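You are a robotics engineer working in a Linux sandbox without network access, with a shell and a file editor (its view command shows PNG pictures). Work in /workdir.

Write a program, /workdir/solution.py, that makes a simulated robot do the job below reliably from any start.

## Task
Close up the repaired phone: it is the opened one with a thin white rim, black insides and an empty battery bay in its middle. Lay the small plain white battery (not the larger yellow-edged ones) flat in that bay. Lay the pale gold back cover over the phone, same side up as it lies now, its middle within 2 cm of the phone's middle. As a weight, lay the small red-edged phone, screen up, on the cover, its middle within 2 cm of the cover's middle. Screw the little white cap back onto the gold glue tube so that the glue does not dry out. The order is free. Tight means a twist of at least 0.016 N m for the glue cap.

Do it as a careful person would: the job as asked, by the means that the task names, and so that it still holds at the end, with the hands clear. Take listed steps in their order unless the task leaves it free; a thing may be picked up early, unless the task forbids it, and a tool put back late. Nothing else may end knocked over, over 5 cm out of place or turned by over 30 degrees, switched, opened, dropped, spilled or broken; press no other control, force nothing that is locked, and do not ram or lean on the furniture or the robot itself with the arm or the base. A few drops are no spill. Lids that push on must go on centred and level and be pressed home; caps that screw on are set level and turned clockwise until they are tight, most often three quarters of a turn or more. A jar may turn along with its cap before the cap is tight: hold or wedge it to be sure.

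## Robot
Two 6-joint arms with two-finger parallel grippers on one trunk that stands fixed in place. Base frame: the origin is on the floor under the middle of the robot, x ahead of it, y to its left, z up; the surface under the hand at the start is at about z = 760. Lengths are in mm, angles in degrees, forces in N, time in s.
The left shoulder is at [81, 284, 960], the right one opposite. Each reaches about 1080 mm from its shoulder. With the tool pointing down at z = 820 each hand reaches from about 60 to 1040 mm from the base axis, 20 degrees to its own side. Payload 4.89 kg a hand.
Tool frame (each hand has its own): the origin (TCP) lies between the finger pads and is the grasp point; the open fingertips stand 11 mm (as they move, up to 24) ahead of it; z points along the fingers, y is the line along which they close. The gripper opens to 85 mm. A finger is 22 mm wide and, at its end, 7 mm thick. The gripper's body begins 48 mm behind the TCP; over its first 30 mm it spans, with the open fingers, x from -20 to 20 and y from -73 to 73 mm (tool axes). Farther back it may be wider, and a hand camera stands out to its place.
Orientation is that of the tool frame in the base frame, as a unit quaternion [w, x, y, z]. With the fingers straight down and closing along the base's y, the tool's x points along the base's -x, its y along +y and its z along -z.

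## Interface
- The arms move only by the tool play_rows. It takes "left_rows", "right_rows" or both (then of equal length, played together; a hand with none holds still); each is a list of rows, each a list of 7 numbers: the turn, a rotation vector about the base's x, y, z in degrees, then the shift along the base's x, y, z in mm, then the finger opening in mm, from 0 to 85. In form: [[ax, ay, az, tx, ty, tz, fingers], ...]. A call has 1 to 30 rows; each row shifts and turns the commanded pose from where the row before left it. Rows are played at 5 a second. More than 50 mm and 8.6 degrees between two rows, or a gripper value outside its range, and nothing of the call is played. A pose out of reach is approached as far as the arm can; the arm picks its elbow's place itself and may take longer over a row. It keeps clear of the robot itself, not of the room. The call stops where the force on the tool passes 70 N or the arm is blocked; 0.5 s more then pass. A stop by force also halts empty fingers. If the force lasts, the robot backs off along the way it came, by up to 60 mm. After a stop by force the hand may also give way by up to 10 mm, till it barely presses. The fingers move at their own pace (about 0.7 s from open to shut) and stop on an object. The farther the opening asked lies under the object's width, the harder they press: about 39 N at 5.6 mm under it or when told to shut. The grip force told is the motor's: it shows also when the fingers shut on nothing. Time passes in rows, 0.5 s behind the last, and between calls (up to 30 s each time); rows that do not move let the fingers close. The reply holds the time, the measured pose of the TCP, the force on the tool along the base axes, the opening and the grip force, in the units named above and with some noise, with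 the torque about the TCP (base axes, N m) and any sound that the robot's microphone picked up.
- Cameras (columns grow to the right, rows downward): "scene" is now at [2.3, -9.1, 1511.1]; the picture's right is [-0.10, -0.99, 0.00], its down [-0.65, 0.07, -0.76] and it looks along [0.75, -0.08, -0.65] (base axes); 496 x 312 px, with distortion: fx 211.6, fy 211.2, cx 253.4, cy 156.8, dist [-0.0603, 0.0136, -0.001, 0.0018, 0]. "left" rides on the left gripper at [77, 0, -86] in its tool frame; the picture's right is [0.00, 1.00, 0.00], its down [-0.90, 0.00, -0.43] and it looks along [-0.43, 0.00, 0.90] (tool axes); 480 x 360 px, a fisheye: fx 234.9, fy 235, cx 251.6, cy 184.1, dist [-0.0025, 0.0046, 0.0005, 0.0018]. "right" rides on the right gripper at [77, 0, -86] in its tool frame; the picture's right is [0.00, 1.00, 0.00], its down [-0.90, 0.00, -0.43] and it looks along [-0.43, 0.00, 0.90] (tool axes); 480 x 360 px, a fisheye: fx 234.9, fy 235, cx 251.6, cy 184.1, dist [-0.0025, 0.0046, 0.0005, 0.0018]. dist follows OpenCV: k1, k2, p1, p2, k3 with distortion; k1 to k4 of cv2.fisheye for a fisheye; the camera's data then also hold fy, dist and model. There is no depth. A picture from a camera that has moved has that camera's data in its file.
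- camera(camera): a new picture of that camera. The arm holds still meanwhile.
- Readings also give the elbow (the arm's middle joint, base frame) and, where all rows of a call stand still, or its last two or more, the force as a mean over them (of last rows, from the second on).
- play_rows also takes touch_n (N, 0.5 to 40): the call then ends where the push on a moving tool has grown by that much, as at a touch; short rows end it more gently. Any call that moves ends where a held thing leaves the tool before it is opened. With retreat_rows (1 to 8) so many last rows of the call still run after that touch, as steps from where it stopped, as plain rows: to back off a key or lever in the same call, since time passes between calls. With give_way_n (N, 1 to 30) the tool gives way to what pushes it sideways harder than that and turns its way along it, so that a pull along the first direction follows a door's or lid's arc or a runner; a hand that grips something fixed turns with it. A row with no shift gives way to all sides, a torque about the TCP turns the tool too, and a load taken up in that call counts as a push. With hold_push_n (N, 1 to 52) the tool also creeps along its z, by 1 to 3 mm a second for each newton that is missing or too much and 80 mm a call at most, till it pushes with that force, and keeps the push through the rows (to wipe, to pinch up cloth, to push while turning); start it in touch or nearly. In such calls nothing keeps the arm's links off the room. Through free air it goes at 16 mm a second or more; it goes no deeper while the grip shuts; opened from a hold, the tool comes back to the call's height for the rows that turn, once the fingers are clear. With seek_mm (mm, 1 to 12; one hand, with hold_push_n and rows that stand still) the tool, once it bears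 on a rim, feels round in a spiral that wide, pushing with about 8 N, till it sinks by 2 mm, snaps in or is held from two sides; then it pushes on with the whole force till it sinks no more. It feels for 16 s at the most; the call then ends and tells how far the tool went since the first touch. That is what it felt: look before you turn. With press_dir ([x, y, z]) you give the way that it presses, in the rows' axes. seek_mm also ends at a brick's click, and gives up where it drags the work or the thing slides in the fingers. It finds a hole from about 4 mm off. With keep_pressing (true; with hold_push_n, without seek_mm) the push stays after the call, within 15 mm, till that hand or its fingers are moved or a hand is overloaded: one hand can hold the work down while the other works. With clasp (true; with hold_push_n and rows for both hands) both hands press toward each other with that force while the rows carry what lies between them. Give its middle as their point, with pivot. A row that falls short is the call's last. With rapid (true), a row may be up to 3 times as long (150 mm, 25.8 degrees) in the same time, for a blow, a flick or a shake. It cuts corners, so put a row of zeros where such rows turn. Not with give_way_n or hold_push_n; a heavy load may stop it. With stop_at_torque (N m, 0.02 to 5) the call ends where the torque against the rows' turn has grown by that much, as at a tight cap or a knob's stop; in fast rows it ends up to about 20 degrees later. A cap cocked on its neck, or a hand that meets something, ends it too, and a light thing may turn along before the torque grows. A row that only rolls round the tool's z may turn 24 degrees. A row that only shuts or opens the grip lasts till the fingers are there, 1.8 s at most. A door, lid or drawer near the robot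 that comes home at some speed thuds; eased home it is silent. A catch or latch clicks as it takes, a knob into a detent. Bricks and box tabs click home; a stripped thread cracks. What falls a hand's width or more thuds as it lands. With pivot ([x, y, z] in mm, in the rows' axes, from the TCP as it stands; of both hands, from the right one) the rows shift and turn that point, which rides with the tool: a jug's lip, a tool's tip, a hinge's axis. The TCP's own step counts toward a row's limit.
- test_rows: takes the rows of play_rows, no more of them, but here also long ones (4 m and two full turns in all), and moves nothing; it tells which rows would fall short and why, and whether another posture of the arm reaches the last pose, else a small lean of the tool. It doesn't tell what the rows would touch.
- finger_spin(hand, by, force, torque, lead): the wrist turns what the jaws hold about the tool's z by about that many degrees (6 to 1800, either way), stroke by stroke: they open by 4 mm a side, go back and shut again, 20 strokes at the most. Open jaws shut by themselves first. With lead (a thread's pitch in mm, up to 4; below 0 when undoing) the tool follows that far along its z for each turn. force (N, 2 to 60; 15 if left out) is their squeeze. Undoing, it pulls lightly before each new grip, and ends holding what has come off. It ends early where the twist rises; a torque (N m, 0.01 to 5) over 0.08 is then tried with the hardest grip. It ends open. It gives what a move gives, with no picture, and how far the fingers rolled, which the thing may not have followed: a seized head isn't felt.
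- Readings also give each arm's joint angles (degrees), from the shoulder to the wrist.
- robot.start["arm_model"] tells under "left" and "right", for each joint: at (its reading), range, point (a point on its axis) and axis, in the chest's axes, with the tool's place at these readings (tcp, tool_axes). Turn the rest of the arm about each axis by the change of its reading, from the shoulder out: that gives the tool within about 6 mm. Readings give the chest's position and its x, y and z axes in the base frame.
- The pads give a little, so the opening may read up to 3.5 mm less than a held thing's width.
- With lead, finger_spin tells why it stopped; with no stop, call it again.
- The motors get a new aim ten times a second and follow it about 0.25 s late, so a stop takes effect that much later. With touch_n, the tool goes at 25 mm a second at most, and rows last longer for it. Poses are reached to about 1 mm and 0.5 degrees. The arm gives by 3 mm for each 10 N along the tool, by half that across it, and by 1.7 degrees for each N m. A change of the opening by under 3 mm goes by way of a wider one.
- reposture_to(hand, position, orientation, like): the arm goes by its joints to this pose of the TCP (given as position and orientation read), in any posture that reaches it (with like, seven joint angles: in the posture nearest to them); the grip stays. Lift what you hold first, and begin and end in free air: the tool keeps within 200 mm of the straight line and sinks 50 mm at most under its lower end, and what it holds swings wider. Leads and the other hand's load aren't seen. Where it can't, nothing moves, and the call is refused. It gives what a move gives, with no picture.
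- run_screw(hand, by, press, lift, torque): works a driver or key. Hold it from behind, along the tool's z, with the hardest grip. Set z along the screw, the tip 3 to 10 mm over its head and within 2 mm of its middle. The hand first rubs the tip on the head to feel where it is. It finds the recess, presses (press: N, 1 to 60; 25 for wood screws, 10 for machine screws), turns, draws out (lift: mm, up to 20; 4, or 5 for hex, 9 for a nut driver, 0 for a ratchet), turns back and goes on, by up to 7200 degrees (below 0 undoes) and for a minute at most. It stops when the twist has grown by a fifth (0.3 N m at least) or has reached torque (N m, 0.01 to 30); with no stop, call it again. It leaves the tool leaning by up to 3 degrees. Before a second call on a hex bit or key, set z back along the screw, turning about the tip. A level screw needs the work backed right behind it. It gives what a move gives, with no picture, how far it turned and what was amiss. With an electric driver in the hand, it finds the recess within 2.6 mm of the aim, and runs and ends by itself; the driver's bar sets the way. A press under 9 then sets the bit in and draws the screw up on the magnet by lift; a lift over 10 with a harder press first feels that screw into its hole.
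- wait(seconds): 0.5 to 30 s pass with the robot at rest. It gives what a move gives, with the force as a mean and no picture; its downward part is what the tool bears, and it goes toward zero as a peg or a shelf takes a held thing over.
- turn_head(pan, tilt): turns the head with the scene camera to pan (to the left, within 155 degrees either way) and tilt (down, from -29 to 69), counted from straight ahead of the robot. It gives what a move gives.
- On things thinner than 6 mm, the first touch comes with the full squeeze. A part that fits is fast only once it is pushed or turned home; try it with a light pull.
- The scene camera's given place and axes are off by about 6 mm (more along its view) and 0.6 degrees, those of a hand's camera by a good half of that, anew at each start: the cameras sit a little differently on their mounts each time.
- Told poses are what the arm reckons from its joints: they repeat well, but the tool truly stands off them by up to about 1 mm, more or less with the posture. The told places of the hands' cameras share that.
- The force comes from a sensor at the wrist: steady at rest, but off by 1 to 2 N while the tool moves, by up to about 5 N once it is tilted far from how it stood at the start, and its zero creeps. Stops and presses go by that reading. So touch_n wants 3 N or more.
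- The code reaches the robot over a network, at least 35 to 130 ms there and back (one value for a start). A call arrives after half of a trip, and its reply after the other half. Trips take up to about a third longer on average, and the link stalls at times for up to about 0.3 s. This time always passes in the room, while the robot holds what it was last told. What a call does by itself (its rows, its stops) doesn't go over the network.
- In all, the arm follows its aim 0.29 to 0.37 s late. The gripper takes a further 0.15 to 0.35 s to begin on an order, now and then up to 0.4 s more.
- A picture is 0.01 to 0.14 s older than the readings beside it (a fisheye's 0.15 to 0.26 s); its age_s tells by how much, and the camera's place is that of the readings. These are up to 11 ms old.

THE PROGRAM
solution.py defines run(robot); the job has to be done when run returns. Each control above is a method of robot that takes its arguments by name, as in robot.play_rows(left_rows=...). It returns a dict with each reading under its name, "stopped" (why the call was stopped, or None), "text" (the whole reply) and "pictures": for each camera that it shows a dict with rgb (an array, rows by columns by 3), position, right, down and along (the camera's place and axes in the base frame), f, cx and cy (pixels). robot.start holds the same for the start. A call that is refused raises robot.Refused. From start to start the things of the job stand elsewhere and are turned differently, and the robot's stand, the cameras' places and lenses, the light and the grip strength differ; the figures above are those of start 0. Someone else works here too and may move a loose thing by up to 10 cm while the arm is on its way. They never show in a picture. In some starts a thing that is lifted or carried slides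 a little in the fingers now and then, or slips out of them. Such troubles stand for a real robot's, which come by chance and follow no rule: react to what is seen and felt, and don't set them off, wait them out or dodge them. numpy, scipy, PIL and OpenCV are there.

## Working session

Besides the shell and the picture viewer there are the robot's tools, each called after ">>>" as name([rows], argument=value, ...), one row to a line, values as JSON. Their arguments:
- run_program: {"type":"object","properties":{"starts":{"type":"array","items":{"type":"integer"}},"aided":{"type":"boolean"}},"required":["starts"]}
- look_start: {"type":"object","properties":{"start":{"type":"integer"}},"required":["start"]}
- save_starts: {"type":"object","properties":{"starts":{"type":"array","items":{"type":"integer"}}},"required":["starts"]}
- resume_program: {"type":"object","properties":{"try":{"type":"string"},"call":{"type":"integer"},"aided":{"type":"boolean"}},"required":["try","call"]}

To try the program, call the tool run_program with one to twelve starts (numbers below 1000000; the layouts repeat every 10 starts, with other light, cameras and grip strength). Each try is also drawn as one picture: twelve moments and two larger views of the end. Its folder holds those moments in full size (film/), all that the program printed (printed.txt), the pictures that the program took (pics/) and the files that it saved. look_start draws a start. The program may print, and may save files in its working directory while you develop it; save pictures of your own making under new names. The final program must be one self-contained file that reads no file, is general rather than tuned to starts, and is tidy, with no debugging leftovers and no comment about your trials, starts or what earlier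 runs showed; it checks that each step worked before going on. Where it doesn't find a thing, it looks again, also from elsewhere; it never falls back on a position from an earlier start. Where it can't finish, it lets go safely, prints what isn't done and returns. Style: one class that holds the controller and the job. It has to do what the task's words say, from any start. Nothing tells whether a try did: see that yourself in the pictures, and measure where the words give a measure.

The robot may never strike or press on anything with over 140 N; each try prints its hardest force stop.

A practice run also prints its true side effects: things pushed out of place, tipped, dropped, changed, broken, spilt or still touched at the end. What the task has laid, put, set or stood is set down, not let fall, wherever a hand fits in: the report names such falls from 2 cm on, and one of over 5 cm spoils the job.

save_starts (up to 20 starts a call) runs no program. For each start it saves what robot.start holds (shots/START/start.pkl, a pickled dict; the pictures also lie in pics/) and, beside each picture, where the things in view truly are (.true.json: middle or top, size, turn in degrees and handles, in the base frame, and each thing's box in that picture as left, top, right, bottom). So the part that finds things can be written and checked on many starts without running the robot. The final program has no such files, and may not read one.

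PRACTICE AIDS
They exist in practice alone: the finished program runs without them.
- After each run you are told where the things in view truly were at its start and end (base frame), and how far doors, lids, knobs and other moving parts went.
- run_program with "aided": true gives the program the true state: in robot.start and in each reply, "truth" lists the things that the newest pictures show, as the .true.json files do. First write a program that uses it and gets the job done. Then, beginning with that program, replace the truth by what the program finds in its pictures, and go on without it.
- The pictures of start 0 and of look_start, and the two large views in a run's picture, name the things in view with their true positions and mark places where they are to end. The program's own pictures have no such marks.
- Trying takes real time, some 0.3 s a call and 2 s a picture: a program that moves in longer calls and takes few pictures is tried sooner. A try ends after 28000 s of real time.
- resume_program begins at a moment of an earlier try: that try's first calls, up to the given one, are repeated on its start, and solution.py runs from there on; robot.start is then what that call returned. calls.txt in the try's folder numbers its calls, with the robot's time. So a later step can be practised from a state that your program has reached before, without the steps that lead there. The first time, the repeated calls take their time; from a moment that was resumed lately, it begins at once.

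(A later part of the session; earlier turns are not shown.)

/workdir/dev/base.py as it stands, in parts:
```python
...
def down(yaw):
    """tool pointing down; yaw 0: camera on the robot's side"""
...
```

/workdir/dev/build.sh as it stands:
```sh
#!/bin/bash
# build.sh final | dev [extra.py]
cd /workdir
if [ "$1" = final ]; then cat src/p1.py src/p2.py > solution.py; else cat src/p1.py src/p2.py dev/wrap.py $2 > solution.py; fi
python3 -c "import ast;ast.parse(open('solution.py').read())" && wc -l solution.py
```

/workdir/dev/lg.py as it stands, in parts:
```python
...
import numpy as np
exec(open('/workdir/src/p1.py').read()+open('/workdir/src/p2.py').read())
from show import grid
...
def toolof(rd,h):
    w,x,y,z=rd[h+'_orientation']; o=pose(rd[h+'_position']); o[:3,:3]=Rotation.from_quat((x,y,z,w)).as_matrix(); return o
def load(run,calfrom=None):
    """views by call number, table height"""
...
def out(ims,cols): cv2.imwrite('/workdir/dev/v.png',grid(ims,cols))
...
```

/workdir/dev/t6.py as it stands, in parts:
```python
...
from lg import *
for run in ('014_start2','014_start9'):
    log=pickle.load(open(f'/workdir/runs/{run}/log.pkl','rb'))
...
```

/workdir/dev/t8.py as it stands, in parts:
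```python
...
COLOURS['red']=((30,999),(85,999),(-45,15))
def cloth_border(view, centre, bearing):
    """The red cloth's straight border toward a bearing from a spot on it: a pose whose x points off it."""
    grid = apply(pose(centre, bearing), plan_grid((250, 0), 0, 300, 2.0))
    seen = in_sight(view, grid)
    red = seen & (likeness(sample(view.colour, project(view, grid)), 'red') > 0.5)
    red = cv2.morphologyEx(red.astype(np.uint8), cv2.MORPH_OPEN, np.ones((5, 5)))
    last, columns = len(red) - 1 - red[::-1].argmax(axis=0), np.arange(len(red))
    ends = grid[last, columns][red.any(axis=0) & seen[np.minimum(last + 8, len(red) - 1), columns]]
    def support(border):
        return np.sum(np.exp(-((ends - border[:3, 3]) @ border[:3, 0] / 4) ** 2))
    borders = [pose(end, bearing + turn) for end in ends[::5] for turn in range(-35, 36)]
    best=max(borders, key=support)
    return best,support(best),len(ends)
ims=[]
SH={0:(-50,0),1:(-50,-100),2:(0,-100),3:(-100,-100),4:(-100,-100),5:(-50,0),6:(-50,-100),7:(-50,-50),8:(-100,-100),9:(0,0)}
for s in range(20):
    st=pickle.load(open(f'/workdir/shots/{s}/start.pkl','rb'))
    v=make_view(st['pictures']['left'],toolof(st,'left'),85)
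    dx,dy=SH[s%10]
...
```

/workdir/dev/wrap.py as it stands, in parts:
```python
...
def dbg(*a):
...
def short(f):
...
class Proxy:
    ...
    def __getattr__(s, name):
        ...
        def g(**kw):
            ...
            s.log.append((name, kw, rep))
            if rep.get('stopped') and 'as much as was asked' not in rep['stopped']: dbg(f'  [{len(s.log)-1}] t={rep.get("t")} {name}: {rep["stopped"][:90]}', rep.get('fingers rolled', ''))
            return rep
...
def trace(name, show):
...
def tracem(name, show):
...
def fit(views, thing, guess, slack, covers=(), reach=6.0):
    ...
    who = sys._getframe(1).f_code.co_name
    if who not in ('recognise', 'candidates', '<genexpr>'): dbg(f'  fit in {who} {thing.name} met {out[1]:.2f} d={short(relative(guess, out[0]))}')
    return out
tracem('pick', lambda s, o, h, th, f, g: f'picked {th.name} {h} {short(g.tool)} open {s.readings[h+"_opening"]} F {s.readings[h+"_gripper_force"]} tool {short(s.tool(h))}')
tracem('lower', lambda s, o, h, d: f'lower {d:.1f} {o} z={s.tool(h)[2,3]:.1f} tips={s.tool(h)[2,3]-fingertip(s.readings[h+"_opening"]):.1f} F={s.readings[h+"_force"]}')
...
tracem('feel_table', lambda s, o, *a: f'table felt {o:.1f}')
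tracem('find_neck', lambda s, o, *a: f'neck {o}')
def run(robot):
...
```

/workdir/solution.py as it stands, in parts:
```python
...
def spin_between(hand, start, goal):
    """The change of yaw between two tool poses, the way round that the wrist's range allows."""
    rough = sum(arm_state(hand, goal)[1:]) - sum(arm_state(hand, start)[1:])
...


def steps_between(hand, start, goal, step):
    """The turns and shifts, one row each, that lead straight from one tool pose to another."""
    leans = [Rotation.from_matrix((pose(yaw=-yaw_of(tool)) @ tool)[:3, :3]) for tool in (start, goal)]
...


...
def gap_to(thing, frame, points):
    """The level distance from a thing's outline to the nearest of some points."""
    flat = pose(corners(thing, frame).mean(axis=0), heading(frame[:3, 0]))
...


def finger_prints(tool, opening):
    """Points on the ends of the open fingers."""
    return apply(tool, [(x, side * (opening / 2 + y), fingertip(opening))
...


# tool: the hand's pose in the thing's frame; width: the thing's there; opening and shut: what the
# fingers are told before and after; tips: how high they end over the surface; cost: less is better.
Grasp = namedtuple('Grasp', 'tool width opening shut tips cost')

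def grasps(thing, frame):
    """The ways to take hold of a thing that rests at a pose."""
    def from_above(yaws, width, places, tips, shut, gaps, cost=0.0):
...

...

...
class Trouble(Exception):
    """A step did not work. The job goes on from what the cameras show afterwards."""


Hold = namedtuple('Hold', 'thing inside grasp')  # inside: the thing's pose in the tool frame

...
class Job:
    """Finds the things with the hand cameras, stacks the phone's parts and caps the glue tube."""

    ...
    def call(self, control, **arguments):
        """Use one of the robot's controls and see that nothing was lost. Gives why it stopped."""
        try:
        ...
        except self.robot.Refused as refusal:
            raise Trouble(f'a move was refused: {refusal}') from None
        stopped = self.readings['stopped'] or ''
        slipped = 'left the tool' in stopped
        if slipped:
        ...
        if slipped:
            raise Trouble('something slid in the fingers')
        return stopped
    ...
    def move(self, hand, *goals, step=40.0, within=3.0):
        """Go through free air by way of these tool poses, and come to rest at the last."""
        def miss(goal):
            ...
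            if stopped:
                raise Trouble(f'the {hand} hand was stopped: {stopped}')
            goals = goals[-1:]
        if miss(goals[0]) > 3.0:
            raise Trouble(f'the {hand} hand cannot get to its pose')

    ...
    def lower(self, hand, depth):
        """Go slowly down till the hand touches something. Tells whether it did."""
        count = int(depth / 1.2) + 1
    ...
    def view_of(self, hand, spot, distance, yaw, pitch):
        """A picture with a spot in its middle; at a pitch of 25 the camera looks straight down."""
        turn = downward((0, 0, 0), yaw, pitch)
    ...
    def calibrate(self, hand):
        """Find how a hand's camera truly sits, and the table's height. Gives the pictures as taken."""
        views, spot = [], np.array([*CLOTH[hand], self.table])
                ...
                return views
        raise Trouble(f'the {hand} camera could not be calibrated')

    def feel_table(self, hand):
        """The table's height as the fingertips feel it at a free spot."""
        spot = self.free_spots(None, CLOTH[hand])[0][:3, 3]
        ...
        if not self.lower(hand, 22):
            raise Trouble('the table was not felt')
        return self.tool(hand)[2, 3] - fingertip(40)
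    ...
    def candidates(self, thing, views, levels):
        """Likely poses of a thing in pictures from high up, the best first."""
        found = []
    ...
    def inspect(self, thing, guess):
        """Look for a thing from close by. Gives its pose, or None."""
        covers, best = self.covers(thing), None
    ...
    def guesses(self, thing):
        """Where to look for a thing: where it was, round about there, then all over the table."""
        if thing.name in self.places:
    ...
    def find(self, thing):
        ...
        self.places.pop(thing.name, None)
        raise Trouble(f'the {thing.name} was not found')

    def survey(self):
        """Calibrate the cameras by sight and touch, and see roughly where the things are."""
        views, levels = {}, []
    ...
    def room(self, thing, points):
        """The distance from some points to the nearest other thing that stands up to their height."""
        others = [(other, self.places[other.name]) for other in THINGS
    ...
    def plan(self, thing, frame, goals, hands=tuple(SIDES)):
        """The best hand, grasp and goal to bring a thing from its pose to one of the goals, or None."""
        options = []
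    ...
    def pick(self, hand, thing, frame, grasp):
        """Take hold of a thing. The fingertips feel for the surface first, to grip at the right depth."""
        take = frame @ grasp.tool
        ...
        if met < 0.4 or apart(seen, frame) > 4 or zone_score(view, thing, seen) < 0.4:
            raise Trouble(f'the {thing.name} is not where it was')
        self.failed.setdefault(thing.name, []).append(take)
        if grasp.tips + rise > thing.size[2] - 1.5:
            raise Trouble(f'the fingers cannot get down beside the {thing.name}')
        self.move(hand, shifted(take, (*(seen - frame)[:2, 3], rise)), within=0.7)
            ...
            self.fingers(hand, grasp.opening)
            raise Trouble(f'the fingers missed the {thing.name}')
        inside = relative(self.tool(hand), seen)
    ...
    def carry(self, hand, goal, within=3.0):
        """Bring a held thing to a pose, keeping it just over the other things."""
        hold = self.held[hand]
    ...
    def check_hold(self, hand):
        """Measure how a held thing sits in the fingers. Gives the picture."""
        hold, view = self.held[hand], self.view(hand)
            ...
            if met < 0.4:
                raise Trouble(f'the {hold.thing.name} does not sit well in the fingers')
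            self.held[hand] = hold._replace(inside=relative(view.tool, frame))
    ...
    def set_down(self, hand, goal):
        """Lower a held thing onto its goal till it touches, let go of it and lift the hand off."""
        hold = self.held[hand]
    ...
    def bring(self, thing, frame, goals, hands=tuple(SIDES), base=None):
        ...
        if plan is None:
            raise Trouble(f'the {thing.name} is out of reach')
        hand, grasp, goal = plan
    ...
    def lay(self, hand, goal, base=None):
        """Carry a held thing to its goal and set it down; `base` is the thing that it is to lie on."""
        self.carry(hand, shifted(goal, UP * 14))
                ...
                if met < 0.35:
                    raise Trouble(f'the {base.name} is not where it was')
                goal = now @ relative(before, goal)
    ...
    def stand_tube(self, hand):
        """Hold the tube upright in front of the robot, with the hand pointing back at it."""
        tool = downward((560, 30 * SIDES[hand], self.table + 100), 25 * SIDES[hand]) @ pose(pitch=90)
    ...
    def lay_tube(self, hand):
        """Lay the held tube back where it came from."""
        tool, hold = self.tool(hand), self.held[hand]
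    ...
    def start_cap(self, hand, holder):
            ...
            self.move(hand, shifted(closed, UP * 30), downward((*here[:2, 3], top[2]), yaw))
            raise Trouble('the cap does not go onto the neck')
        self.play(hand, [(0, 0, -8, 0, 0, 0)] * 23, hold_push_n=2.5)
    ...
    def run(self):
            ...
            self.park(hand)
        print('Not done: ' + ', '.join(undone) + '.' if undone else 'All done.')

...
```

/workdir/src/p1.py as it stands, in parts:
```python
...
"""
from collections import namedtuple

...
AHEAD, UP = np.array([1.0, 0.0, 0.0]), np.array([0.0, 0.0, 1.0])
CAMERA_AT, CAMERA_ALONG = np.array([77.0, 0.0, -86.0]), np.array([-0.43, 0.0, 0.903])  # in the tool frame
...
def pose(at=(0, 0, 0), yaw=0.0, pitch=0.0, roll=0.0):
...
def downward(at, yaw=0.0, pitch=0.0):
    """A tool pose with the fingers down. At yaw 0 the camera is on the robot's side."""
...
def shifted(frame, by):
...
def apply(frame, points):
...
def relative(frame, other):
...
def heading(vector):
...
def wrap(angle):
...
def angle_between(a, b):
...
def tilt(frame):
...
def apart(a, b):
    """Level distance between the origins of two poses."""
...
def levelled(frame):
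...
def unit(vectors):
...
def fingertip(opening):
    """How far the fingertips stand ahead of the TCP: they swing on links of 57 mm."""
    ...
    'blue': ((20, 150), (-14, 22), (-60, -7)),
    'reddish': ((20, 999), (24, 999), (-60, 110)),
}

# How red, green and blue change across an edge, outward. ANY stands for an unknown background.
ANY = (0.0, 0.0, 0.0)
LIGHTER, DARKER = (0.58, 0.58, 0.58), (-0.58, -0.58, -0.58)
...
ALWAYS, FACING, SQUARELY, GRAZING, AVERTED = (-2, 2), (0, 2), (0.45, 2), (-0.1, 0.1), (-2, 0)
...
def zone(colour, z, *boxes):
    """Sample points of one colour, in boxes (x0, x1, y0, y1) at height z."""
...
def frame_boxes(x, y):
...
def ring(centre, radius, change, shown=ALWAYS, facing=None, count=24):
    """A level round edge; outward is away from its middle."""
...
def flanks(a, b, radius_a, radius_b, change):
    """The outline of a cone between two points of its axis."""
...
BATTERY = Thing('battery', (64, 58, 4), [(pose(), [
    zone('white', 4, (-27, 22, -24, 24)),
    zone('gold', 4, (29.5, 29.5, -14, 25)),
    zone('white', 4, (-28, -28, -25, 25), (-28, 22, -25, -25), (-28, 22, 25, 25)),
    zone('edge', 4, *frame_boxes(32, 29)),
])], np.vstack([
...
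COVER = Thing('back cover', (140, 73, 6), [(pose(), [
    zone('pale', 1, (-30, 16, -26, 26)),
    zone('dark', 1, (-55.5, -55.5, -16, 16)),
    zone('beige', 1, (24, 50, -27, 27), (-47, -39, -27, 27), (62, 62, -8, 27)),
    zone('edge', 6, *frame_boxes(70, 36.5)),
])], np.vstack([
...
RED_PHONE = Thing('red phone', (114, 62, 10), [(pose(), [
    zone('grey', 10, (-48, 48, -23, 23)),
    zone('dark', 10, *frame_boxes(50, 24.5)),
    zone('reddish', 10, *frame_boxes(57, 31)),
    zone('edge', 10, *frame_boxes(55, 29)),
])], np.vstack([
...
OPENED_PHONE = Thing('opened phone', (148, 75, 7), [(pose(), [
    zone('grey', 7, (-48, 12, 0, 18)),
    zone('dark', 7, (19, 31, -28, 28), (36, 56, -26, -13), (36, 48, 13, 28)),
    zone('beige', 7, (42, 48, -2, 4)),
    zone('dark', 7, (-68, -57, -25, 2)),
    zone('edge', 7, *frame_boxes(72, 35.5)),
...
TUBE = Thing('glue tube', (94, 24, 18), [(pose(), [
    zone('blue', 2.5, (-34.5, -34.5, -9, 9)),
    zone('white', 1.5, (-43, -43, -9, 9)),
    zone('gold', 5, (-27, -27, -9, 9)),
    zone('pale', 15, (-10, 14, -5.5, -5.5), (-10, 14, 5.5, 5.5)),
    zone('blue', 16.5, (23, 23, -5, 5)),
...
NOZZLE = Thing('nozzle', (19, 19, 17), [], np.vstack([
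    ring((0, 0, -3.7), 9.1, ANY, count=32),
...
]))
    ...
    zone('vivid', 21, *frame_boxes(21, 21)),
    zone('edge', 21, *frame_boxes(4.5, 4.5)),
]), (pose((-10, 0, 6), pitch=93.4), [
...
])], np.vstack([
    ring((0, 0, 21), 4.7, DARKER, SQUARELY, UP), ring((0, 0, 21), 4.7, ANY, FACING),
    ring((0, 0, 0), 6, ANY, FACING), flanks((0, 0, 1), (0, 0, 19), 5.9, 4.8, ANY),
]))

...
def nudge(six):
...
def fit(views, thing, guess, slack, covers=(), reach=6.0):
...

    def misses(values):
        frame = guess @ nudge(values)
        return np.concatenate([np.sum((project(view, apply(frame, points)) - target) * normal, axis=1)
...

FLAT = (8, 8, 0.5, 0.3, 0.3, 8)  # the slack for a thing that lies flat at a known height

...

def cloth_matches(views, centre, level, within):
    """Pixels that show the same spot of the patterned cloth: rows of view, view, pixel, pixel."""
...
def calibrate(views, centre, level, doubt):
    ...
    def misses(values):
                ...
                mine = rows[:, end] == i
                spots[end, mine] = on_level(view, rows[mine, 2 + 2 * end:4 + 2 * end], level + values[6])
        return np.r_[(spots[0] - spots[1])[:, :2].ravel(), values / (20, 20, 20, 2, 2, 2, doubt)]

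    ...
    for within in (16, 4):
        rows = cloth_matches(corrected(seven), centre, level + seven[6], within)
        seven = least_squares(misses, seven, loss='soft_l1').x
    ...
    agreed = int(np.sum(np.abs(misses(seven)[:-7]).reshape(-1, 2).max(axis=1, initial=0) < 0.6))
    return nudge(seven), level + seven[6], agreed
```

View /workdir/dev/v.png

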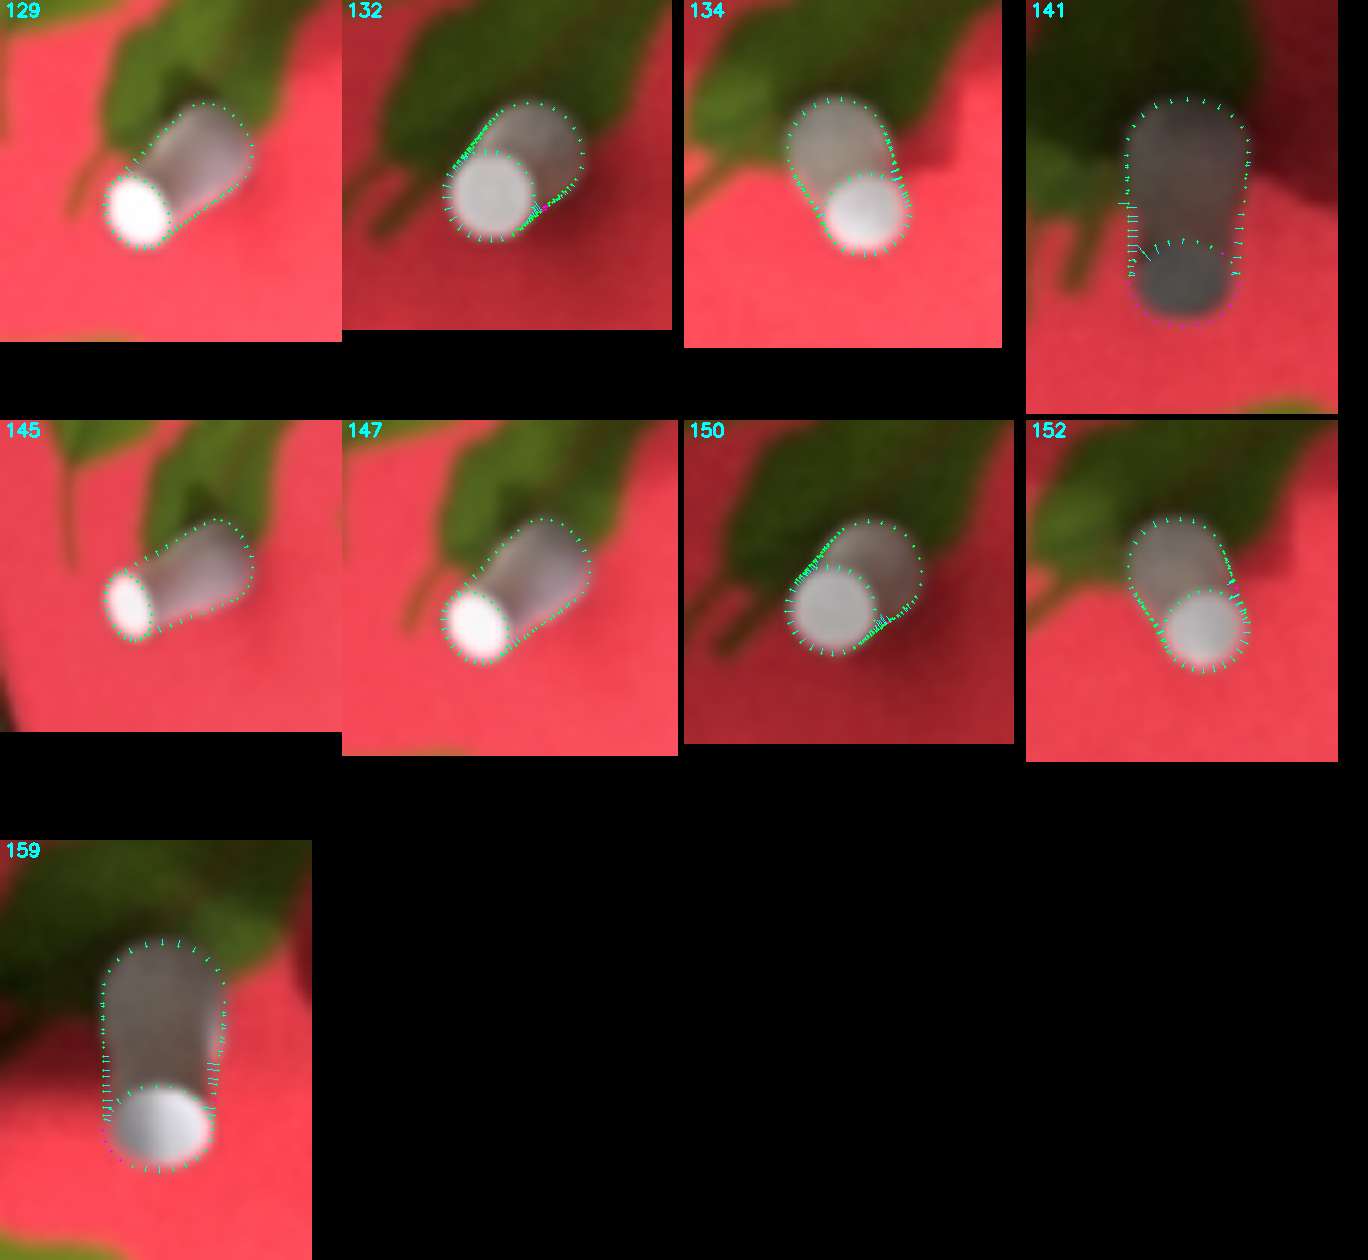

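```bash
cd /workdir && cat > dev/t9.py <<'EOF'
import sys; sys.path[:0]=['/workdir/dev']
from lg import *
V,z,log=load('014_start0'); V9,z9,log9=load('014_start9')
def hand(log,i): return log[i][1]['camera']
sets=[([V[i] for i in (132,134,141,150,152,159)],(720.5,-129.3,759.4))]
f=pose((769.6,-130,760.3)); ks=[i for i in V9 if 60<i<76 and hand(log9,i)=='right']; print(ks); sets.append(([V9[i] for i in ks],f[:3,3]))
ks=[i for i in V9 if 104<i<116 and hand(log9,i)=='right']; print(ks); sets.append(([V9[i] for i in ks],(539,-278.6,760.3)))
def cap(h,rt,rb):
    return CAP._replace(edges=np.vstack([ring((0, 0, h), rt, DARKER, SQUARELY, UP), ring((0, 0, h), rt, ANY, FACING), ring((0, 0, 0), rb, ANY, FACING), flanks((0, 0, 1), (0, 0, h-1), rb-.08, rt+.08, ANY)]))
R=[]
for h in (20,20.5,21,21.5):
  for rt in (4.0,4.2,4.4,4.7):
    for rb in (5.6,5.8,6.0):
        r=[fit(v,cap(h,rt,rb),pose(p),(4,4,2,.3,.3,.3)) for v,p in sets]
        R.append((np.mean([m for _,m in r]),h,rt,rb,[round(f[2,3],1) for f,_ in r]))
for r in sorted(R)[::-1][:8]: print(r)
ims=[]
def crop(v,f,lab):
    p=project(v,apply(f,[(25,0,9)]))[0].astype(int); im=v.rgb[max(0,p[1]-55):p[1]+55,max(0,p[0]-55):p[0]+55]
    im=cv2.resize(im,(330,330),interpolation=cv2.INTER_CUBIC).clip(0,255).astype(np.uint8)[...,::-1].copy(); cv2.putText(im,str(lab),(4,16),0,.6,(255,255,0),2); return im
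for i in (127,129)+tuple(sorted(V)[-2:]): ims.append(crop(V[i],pose((719,-2.5,759.4),45),i))
for i in [i for i in V9 if 145<i<150][:2]+sorted(V9)[-2:]: ims.append(crop(V9[i],pose((765,-6,760),45),i))
out(ims,4)
EOF
python3 dev/t9.py
```

```text
[63, 65, 72]
[106, 108, 115]
(np.float64(0.9271521894021002), 21, 4.2, 6.0, [np.float64(761.8), np.float64(760.6), np.float64(760.3)])
(np.float64(0.9249113620348827), 21.5, 4.2, 6.0, [np.float64(761.4), np.float64(760.1), np.float64(759.9)])
(np.float64(0.9248104266456746), 20, 4.2, 6.0, [np.float64(762.6), np.float64(761.4), np.float64(761.2)])
(np.float64(0.9246992456294781), 20.5, 4.2, 6.0, [np.float64(762.2), np.float64(761.0), np.float64(760.8)])
(np.float64(0.9180136375291476), 20.5, 4.2, 5.8, [np.float64(762.2), np.float64(761.0), np.float64(760.8)])
(np.float64(0.9159094731666926), 20, 4.0, 6.0, [np.float64(762.5), np.float64(761.4), np.float64(761.1)])
(np.float64(0.9154035281612662), 21.5, 4.2, 5.8, [np.float64(761.4), np.float64(760.1), np.float64(759.9)])
(np.float64(0.915278391838954), 21, 4.0, 6.0, [np.float64(761.8), np.float64(760.7), np.float64(760.4)])
```

View /workdir/dev/v.png

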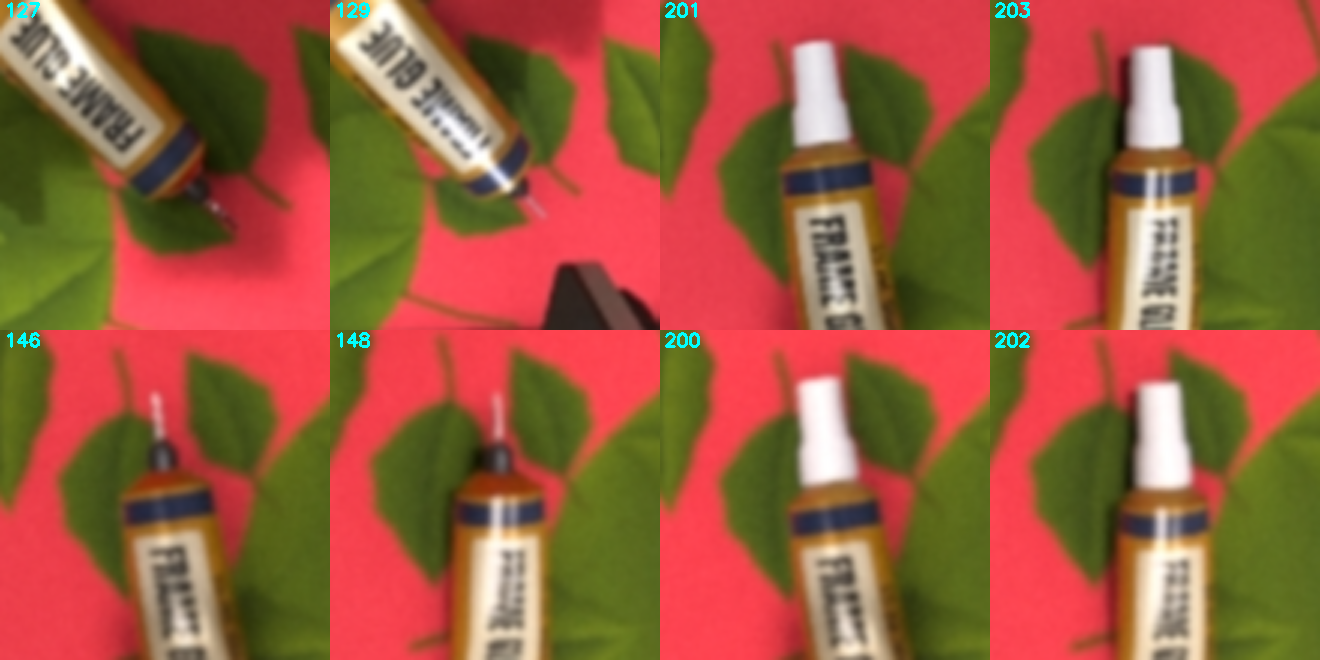

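```bash
cd /workdir && cp src/p1.py dev/p1_v1.py && cp src/p2.py dev/p2_v1.py && python3 - <<'EOF'
s=open('src/p1.py').read()
def rep(a,b):
    global s
    assert s.count(a)==1,(s.count(a),a)
    s=s.replace(a,b)
rep("""    'reddish': ((20, 999), (24, 999), (-60, 110)),
""","""    'reddish': ((20, 999), (24, 999), (-60, 110)),
    'red': ((30, 999), (85, 999), (-45, 15)),
""")
rep("""    ring((0, 0, 21), 4.7, DARKER, SQUARELY, UP), ring((0, 0, 21), 4.7, ANY, FACING),
    ring((0, 0, 0), 6, ANY, FACING), flanks((0, 0, 1), (0, 0, 19), 5.9, 4.8, ANY),
""","""    ring((0, 0, 21), 4.2, DARKER, SQUARELY, UP), ring((0, 0, 21), 4.2, ANY, FACING),
    ring((0, 0, 0), 6, ANY, FACING),
    flanks((0, 0, 1), (0, 0, 8), 6, 5.7, ANY), flanks((0, 0, 13), (0, 0, 20), 4.6, 4.2, ANY),
""")
rep("""    zone('edge', 21, *frame_boxes(4.5, 4.5)),""","""    zone('edge', 21, *frame_boxes(4.2, 4.2)),""")
rep('''FLAT = (8, 8, 0.5, 0.3, 0.3, 8)''','''def fit_about(views, thing, guess, slack, spread, covers=()):
    """Like fit, but also from eight starts that lie `spread` away, for a thing that may have shifted."""
    results = [fit(views, thing, guess @ pose((x, y, 0)), slack, covers, 0.7 * spread)
               for x in (0, -spread, spread) for y in (0, -spread, spread)]
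    return max(results, key=lambda result: result[1] - 0.01 * apart(result[0], guess))


def colour_share(views, points, name):
    """How much of what the pictures show at these points is of one colour class, from 0 to 1."""
    shown = [sample(view.colour, project(view, points))[in_sight(view, points)] for view in views]
    return float(likeness(np.vstack(shown), name).sum() / max(1, sum(map(len, shown))))


FLAT = (8, 8, 0.5, 0.3, 0.3, 8)''')
rep('''def cloth_matches(views''','''def cloth_border(view, centre, bearing):
    """The red cloth's straight border at a bearing from a spot: a pose whose x points off it, or None."""
    grid = apply(pose(centre, bearing), plan_grid((250, 0), 0, 300, 2.0))
    seen, colour = in_sight(view, grid), sample(view.colour, project(view, grid))
    red = seen & (likeness(colour, 'red') > 0.5)
    red &= colour[..., 0] > 0.65 * colour[red, 0].sum() / max(1, red.sum())  # not the curtain's dark hem
    red = cv2.morphologyEx(red.astype(np.uint8), cv2.MORPH_OPEN, np.ones((5, 5)))
    last, columns = len(red) - 1 - red[::-1].argmax(axis=0), np.arange(len(red))
    ends = grid[last, columns][red.any(axis=0) & seen[np.minimum(last + 8, len(red) - 1), columns]]

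    def support(border):
        return np.sum(np.exp(-((ends - border[:3, 3]) @ border[:3, 0] / 4) ** 2))

    borders = [pose(end, bearing + turn) for end in ends[::5] for turn in range(-35, 36)]
    return max((border for border in borders if support(border) > 50), key=support, default=None)


def cloth_matches(views''')
rep("""on_level(view, rows[mine, 2 + 2 * end:4 + 2 * end], level + values[6])
        return np.r_[(spots[0] - spots[1])[:, :2].ravel(), values / (20, 20, 20, 2, 2, 2, doubt)]""",
"""on_level(view, rows[mine, 2 + 2 * end:4 + 2 * end], height(values))
        return np.r_[(spots[0] - spots[1])[:, :2].ravel(), values / (20, 20, 20, 2, 2, 2, 1)]""")
rep("""    def misses(values):
        spots""","""    def height(values):
        return level + doubt * values[6]

    def misses(values):
        spots""")
rep("cloth_matches(corrected(seven), centre, level + seven[6], within)","cloth_matches(corrected(seven), centre, height(seven), within)")
rep("return nudge(seven), level + seven[6], agreed","return nudge(seven), height(seven), agreed")
open('src/p1.py','w').write(s)
EOF
cat > src/p2.py <<'EOF'


# ------------------------------------------------------------------------------ arms and grasps

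SIDES = {'left': 1, 'right': -1}
OTHER = {'left': 'right', 'right': 'left'}

# spare: the reach that is left; swing and roll: the first and last joints' angles; bulges: the
# places where the forearm, wrist and hand stand out the most.
Arm = namedtuple('Arm', 'spare swing roll bulges')


def yaw_of(tool):
    return heading(tool[:3, 1]) - 90.0


def arm_at(hand, tool):
    """How an arm stands at a tool pose."""
    side, shoulder = SIDES[hand], np.array([60.0, 420.0 * SIDES[hand], 960.0])
    wrist = tool[:3, 3] - 242 * tool[:3, 2] - shoulder
    swing = heading(wrist) + side * np.degrees(np.arcsin(134 / max(134, np.hypot(*wrist[:2]))))
    ahead, across = pose(yaw=swing)[:3, :2].T
    link = unit(np.cross(tool[:3, 2], across))
    forearm = wrist - 100 * link
    bulges = np.vstack([shoulder + forearm + 127 * side * across, shoulder + wrist,
                        apply(tool, [(50, 0, -86), (0, 15, -60), (0, -15, -60)])])
    spare = 817 - np.hypot(forearm @ ahead, forearm[2])
    return Arm(spare, swing, heading(-link @ tool[:3, :3]), bulges)


def spin_between(hand, start, goal):
    """The change of yaw between two tool poses, the way round that the wrist's range allows."""
    before, after = arm_at(hand, start), arm_at(hand, goal)
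    rough = after.swing + after.roll - before.swing - before.roll
    return rough + wrap(yaw_of(goal) - yaw_of(start) - rough)


def steps_between(hand, start, goal, step):
    """The turns and shifts, one row each, that lead straight from one tool pose to another."""
    leans = [Rotation.from_matrix((pose(yaw=-yaw_of(tool)) @ tool)[:3, :3]) for tool in (start, goal)]
    spin, bend = spin_between(hand, start, goal), (leans[1] * leans[0].inv()).as_rotvec(degrees=True)
    shift = goal[:3, 3] - start[:3, 3]
    count = int(max(np.linalg.norm(shift) / step, (abs(spin) + np.linalg.norm(bend)) / 8)) + 1
    shares = np.linspace(0, 1, count + 1)[:, None]
    turns = (Rotation.from_rotvec((yaw_of(start) + shares * spin) * UP, degrees=True)
             * Rotation.from_rotvec(shares * bend, degrees=True))
    return [[*turn, *shift / count] for turn in (turns[1:] * turns[:-1].inv()).as_rotvec(degrees=True)]


def raised(frame, height):
    return shifted(frame, UP * max(0.0, height - frame[2, 3]))


def corners(thing, frame):
    return apply(frame, [np.multiply(thing.size, (x, y, z))
                         for x in (-0.5, 0.5) for y in (-0.5, 0.5) for z in (0, 1)])


def gap_to(thing, frame, points):
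    """The level distance from a thing's outline to the nearest of some points."""
    to_flat = np.linalg.inv(pose(corners(thing, frame).mean(axis=0), heading(frame[:3, 0])))
    half = np.abs(apply(to_flat, corners(thing, frame))[:, :2]).max(axis=0)
    beyond = np.abs(apply(to_flat, points)[:, :2]) - half
    return float(np.linalg.norm(np.maximum(beyond, 0), axis=1).min())


def finger_prints(tool, opening):
    """Points on the ends of the open fingers."""
    return apply(tool, [(x, side * (opening / 2 + y), fingertip(opening))
                        for x in (-11, 0, 11) for y in (0, 9) for side in (-1, 1)])


# tool: the hand's pose in the thing's frame; width: the thing's there; opening and shut: what the
# fingers are told before and after; tips: how high they end over the surface; cost: less is better.
Grasp = namedtuple('Grasp', 'tool width opening shut tips cost')


def pinches(yaws, places, leans, width, gaps, shut, tips, cost=0.0):
    """Grasps from above, at places along a thing. The first place, lean and gap are the best."""
    found = []
    for yaw, place, lean, gap in product(yaws, places, leans, gaps):
        along = place * (-1 if yaw == 180 else 1)
        end = downward((along, 0, tips + 11 * abs(np.sin(np.radians(lean)))), pitch=lean)
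        found.append(Grasp(pose(yaw=yaw) @ end @ pose(-UP * fingertip(width)), width, min(85, width + gap),
                           shut, tips, cost + abs(place - places[0]) / 2 + abs(lean) + gaps[0] - gap))
    return found


def grasps(thing, frame):
    """The ways to take hold of a thing that rests at a pose."""
    leans = (0, 15, -15, 25, -25)
    if thing is BATTERY:
        return (pinches((0, 180), (0, -9, 9, -18, 18), leans, 58, (16, 8), 50, 0.3)
                + pinches((90, -90), (0, -9, 9, -18, 18), leans, 64, (16, 8), 56, 0.3, cost=6))
    if thing is COVER:
        return pinches((0, 180), (0, -12, 12, -24, 24, -40, 40), leans, 73, (12, 7), 65, 0.8)
    if thing is RED_PHONE:  # its power key is on one side, 20 mm ahead of the middle
        return pinches((0, 180), (-4, -12, -20, -28), leans, 62, (16, 8), 54, 2.0)
    from_rest = np.linalg.inv(lie_of(thing, frame)[0])
    if thing is TUBE:
        found = pinches((180,), (10,), (0,), 22, (24, 14), 17, 0.5)
    elif tilt(frame) < 45:
        found = pinches(range(0, 360, 30), (0,), (0,), 10, (26, 14), 6, 7.0)
    else:  # a lying cap is taken aslant, so that it can be stood up with the hand aslant the other way
        found = pinches((0,), (-2.3,), (55,), 10, (26, 14), 6, 0.5)
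    return [grasp._replace(tool=from_rest @ grasp.tool) for grasp in found]


# -------------------------------------------------------------------------------------- the job

class Trouble(Exception):
    """A step did not work. The job goes on from what the cameras show afterwards."""


Hold = namedtuple('Hold', 'thing inside grasp')  # inside: the thing's pose in the tool frame

# Where a thing belongs on its base, and by how many mm and degrees of tilt it may be off.
Seat = namedtuple('Seat', 'base frame off tilt')

THINGS = (OPENED_PHONE, BATTERY, COVER, RED_PHONE, TUBE, CAP)
SEATS = {BATTERY.name: Seat(OPENED_PHONE, pose((-18.5, -1, 4)), 3.5, 2.5),
         COVER.name: Seat(OPENED_PHONE, pose((0, 0, 7.5)), 8.0, 5.0),
         RED_PHONE.name: Seat(COVER, pose((0, 0, 1)), 9.0, 7.0)}
NECK = pose((30, 0, 9), pitch=90)  # the closed cap in the tube's frame
MIDDLE = {'left': (620, 220), 'right': (620, -80)}  # of each hand's part of the table
SWEEP = {'left': ((560, 140), (860, 140), (880, 350), (560, 350)),
         'right': ((560, -220), (800, -220), (780, -40), (560, -40))}
MAT = 12.0  # the work mat's thickness
HOVER = 72.0  # the height of an empty hand's way over the table


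class Job:
    """Finds the things with the hand cameras, stacks the phone's parts and caps the glue tube."""

    def __init__(self, robot):
        self.robot = robot
        self.readings = dict(robot.start)
        self.grip = {hand: 85.0 for hand in SIDES}
        self.mount = {hand: np.eye(4) for hand in SIDES}
        self.held, self.parked = {}, set()
        self.table = 760.0
        self.curtain = self.table_edge = None
        self.margin = 72.0  # what the arms' bulges keep from the curtain
        self.overview, self.closeups = [], []  # the latest pictures from high up and from close by
        self.places = {}  # where each thing that is not held was seen last, by name
        self.fallen = []  # things that have slipped and have not been seen since
        self.missed = {}  # tool poses at which a thing could not be grasped, by name
        self.tube_home = None
        self.cap_tight = False

    # ----- moving

    def tool(self, hand):
        w, x, y, z = self.readings[hand + '_orientation']
        out = pose(self.readings[hand + '_position'])
        out[:3, :3] = Rotation.from_quat((x, y, z, w)).as_matrix()
        return out

    def held_pose(self, hand):
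        return self.tool(hand) @ self.held[hand].inside

    def clearance(self, hand, tool):
        """How much more room than it needs an arm has to the curtain."""
        if self.curtain is None:
            return np.inf
        return -apply(np.linalg.inv(self.curtain), arm_at(hand, tool).bulges)[:, 0].max() - self.margin

    def reaches(self, hand, *tools):
        arms = [arm_at(hand, tool) for tool in tools]
        return (all(6 < arm.spare < 580 and abs(arm.roll) < 170 for arm in arms)
                and all(arm.bulges[0, 2] > self.table + 80 for arm in arms)
                and all(self.clearance(hand, tool) > 0 for tool in tools))

    def drawn_in(self, hand, tool):
        """A tool pose, drawn toward the middle of the hand's part of the table till the arm has room."""
        way = np.r_[MIDDLE[hand] - tool[:2, 3], 0.0]
        tools = [shifted(tool, share * way) for share in np.linspace(0, 1, 16)]
        return next((tool for tool in tools if self.reaches(hand, tool)), tools[-1])

    def call(self, control, **arguments):
        """Use one of the robot's controls and see that nothing was lost. Gives why it stopped."""
        try:
            self.readings.update(control(**arguments))
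        except self.robot.Refused as refusal:
            raise Trouble(f'a move was refused: {refusal}') from None
        stopped = self.readings['stopped'] or ''
        if 'left the tool' in stopped:
            self.readings.update(self.robot.wait(seconds=1.5))
        lost = [hand for hand, hold in self.held.items()
                if self.readings[hand + '_opening'] < (hold.grasp.width + hold.grasp.shut) / 2]
        for hand in lost:
            frame, thing = self.held_pose(hand), self.held.pop(hand).thing
            self.places[thing.name] = pose((*frame[:2, 3], self.table), heading(frame[:3, 0]))
            self.fallen.append(thing)
        if lost:
            raise Trouble(f'the {self.fallen[-1].name} slipped out of the fingers')
        if 'left the tool' in stopped:
            raise Trouble('something slid in the fingers')
        return stopped

    def play(self, hand, steps, **options):
        rows = [[*map(float, step), float(self.grip[hand])] for step in steps]
        self.parked.discard(hand)
        for i in range(0, len(rows), 30):
            stopped = self.call(self.robot.play_rows, **{hand + '_rows': rows[i:i + 30]}, **options)
            if stopped:
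                return stopped
        return ''

    def move(self, hand, *goals, step=40.0, within=3.0):
        """Go through free air by way of these tool poses, and come to rest at the last."""
        def miss(goal):
            error = relative(goal, self.tool(hand))
            turn = np.degrees(Rotation.from_matrix(error[:3, :3]).magnitude())
            return max(np.linalg.norm(error[:3, 3]), turn)

        for rest in (1, 2, 3):
            if max(map(miss, goals)) < within:
                return
            way = [self.tool(hand), *goals]
            steps = [s for a, b in zip(way, way[1:]) for s in steps_between(hand, a, b, step)]
            stopped = self.play(hand, steps + [np.zeros(6)] * rest)
            if 'blocked' in stopped and self.clearance(hand, self.tool(hand)) < 20:
                self.margin += 15
            if stopped:
                raise Trouble(f'the {hand} hand was stopped: {stopped}')
            goals = goals[-1:]
        if miss(goals[0]) > 3.0:
            raise Trouble(f'the {hand} hand cannot get to its pose')

    def travel(self, hand, goal, height=None):
        """Go up to a safe height, across, and down to the goal, with the other hand out of the way."""
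        height = self.table + HOVER if height is None else height
        if OTHER[hand] not in self.held:
            self.park(OTHER[hand])
        self.move(hand, raised(self.tool(hand), height), raised(goal, height), goal)

    def park(self, hand):
        if hand not in self.parked:
            self.move(hand, raised(self.tool(hand), self.table + HOVER))
            self.grip[hand] = 85.0
            self.move(hand, self.drawn_in(hand, downward((520, 400 * SIDES[hand], self.table + 260))))
            self.parked.add(hand)

    def fingers(self, hand, opening):
        self.grip[hand] = opening
        self.play(hand, [np.zeros(6)] * 3)

    def lower(self, hand, depth):
        """Go slowly down till the hand touches something. Tells whether it did."""
        count = int(abs(depth) / 1.2) + 1
        return bool(self.play(hand, [(0, 0, 0, 0, 0, -depth / count)] * count, touch_n=3))

    # ----- seeing

    def view(self, hand):
        picture = self.robot.camera(camera=hand)['pictures'][hand]
        view = make_view(picture, self.tool(hand), self.readings[hand + '_opening'])
        return view._replace(eye=view.eye @ self.mount[hand])

    def view_from(self, hand, tool):
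        self.travel(hand, self.drawn_in(hand, tool))
        return self.view(hand)

    def view_of(self, hand, spot, distance, yaw, pitch):
        """A picture with a spot in its middle; at a pitch of 25 the camera looks straight down."""
        turn = downward((0, 0, 0), yaw, pitch)
        return self.view_from(hand, shifted(turn, spot - apply(turn, CAMERA_AT + distance * CAMERA_ALONG)))

    def calibrate(self, hand):
        """Find how a hand's camera truly sits, and the table's height. Gives the pictures as taken."""
        views, spot = [], np.array([*MIDDLE[hand], self.table])
        self.mount[hand] = np.eye(4)
        for turn in (0, 40):
            views += [self.view_of(hand, spot, distance, yaw + turn, pitch) for distance, yaw, pitch in
                      ((260, 80, 0), (260, 0, 0), (260, 0, 25), (260, -80, 0), (200, -40, -10))]
            mount, level, agreed = calibrate(views, spot, self.table, 10.0)
            if agreed >= 60:
                self.mount[hand], self.table = mount, level
                self.overview += [view._replace(eye=view.eye @ mount) for view in views]
                return views
        raise Trouble(f'the {hand} camera could not be calibrated')

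    def find_borders(self):
        """Find the curtain on the left and the table's near edge: the red cloth ends at both."""
        spot = np.array([*MIDDLE['left'], self.table])
        for x, height, yaw in ((-120, 300, 0), (-160, 380, 20), (-60, 380, -20)):
            view = self.view_from('left', downward(spot + (x, 20, height), yaw))
            self.curtain, self.table_edge = cloth_border(view, spot, 90), cloth_border(view, spot, 180)
            if self.curtain is not None and self.table_edge is not None:
                return
        raise Trouble("the table's borders were not found")

    def feel_table(self, hand):
        """The table's height as the fingertips feel it at a free spot."""
        spot = self.free_spots(None, MIDDLE[hand])[0][:3, 3]
        self.grip[hand] = 40.0
        self.travel(hand, downward(spot + UP * (fingertip(40) + 24)))
        if not self.lower(hand, 34):
            raise Trouble('the table was not felt')
        return self.tool(hand)[2, 3] - fingertip(40)

    def sweep(self, hand, yaw=0.0):
        """Take pictures of this hand's part of the table."""
        self.overview += [self.view_from(hand, downward((x, y, self.table + 170), yaw)) for x, y in SWEEP[hand]]

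    def covers(self, thing):
        """The things that may lie on this one and hide it, with their poses."""
        uppers = (BATTERY, COVER, RED_PHONE) if thing is OPENED_PHONE or thing is COVER else ()
        return [(upper, self.places[upper.name]) for upper in uppers
                if upper is not thing and upper.name in self.places]

    def levels(self, thing):
        """The heights at which a thing may rest, the likeliest first."""
        if thing is OPENED_PHONE:
            return self.table + MAT, self.table
        return self.table, self.table + MAT + 5

    def candidates(self, thing, views, levels):
        """Likely poses of a thing in pictures from high up, the best first."""
        found, ranked, best = [], [], []
        for view, level in product(views, levels):
            centre = on_level(view, view.lens[1] - (0, 40), self.table)
            found += [(score, guess, view) for score, guess in search(view, thing, level, centre, 200, 2)
                      if in_sight(view, corners(thing, guess)).all()]
        for score, guess, view in sorted(found, key=lambda item: -item[0])[:16]:
            frame, met = fit([view], thing, guess, FLAT)
            colours = [zone_score(v, thing, frame) for v in views if in_sight(v, corners(thing, frame)).all()]
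            ranked.append((score * met * np.mean(colours or 0.0), frame))
        for score, frame in sorted(ranked, key=lambda item: -item[0]):
            if score > 0.2 and all(apart(frame, other) > 30 for other in best):
                best.append(frame)
        return best[:3]

    def look_closely(self, spot, turn):
        """Take two pictures of a spot from close by, with the hand turned by about `turn` from now."""
        options = []
        for hand, yaw, pitch in product(SIDES, range(0, 360, 20), (0, -25)):
            tools = [downward(spot, yaw, pitch) @ pose((x, y, -HOVER)) for x, y in ((-45, 30), (-20, -30))]
            if hand not in self.held and self.reaches(hand, *tools):
                crosses = SIDES[hand] * (spot[1] + 115) < 0
                spin = abs(spin_between(hand, self.tool(hand), tools[0]))
                options.append((abs(spin - turn) + 400 * crosses + 10 * abs(pitch), hand, tools))
        self.closeups = []
        if options:
            _, hand, tools = min(options, key=lambda option: option[0])
            self.travel(hand, tools[0])
            self.grip[hand] = 85.0
            for tool in tools:
                self.move(hand, tool)
                self.closeups.append(self.view(hand))

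    def inspect(self, thing, guess):
        """Look for a thing from close by. Gives its pose, or None."""
        for turn in (0, 100):
            bottom = max(self.table, corners(thing, guess)[:, 2].min())
            self.look_closely(np.r_[guess[:2, 3], bottom], turn)
            if not self.closeups:
                return None
            score, frame = recognise(self.closeups, thing, guess, self.levels(thing), self.covers(thing))
            if score > 0.45 and (turn or apart(frame, guess) < 30):
                return frame
            guess = frame if score > 0.25 else guess
        return None

    def guesses(self, thing):
        """Where to look for a thing: where it was, round about there, then all over the table."""
        if thing.name in self.places:
            last = self.places[thing.name]
            yield last
            hand, spot = 'left' if last[1, 3] > -115 else 'right', np.r_[last[:2, 3], self.table]
            if hand not in self.held:
                views = [self.view_of(hand, spot, 260, yaw, 10) for yaw in (-45, 45)]
                yield from self.candidates(thing, views, self.levels(thing))
        for yaw in (40, -40):
            self.overview = []
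            for hand in SIDES.keys() - self.held.keys():
                self.sweep(hand, yaw)
            yield from self.candidates(thing, self.overview, self.levels(thing))

    def find(self, thing):
        for guess in self.guesses(thing):
            frame = self.inspect(thing, guess)
            if frame is not None:
                self.places[thing.name] = frame
                return frame
        self.places.pop(thing.name, None)
        raise Trouble(f'the {thing.name} was not found')

    def survey(self):
        """Calibrate the cameras by sight and touch, and see roughly where the things are."""
        self.overview, views, levels = [], {}, []
        for hand in SIDES:
            views[hand] = self.calibrate(hand)
            if hand == 'left':
                self.find_borders()
            self.sweep(hand)
        for thing in THINGS:
            for frame in self.candidates(thing, self.overview, self.levels(thing)[:1])[:1]:
                self.places[thing.name] = frame
        for hand in reversed(SIDES):
            level = self.feel_table(hand)
            if abs(level - self.table) < 3.5:
                self.mount[hand] = calibrate(views[hand], MIDDLE[hand], level, 0.0)[0]
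                levels.append(level)
        self.table = float(np.mean(levels or self.table))
        return True

    # ----- taking and laying things

    def room(self, thing, points):
        """The distance from some points to the nearest other thing that stands up to their height."""
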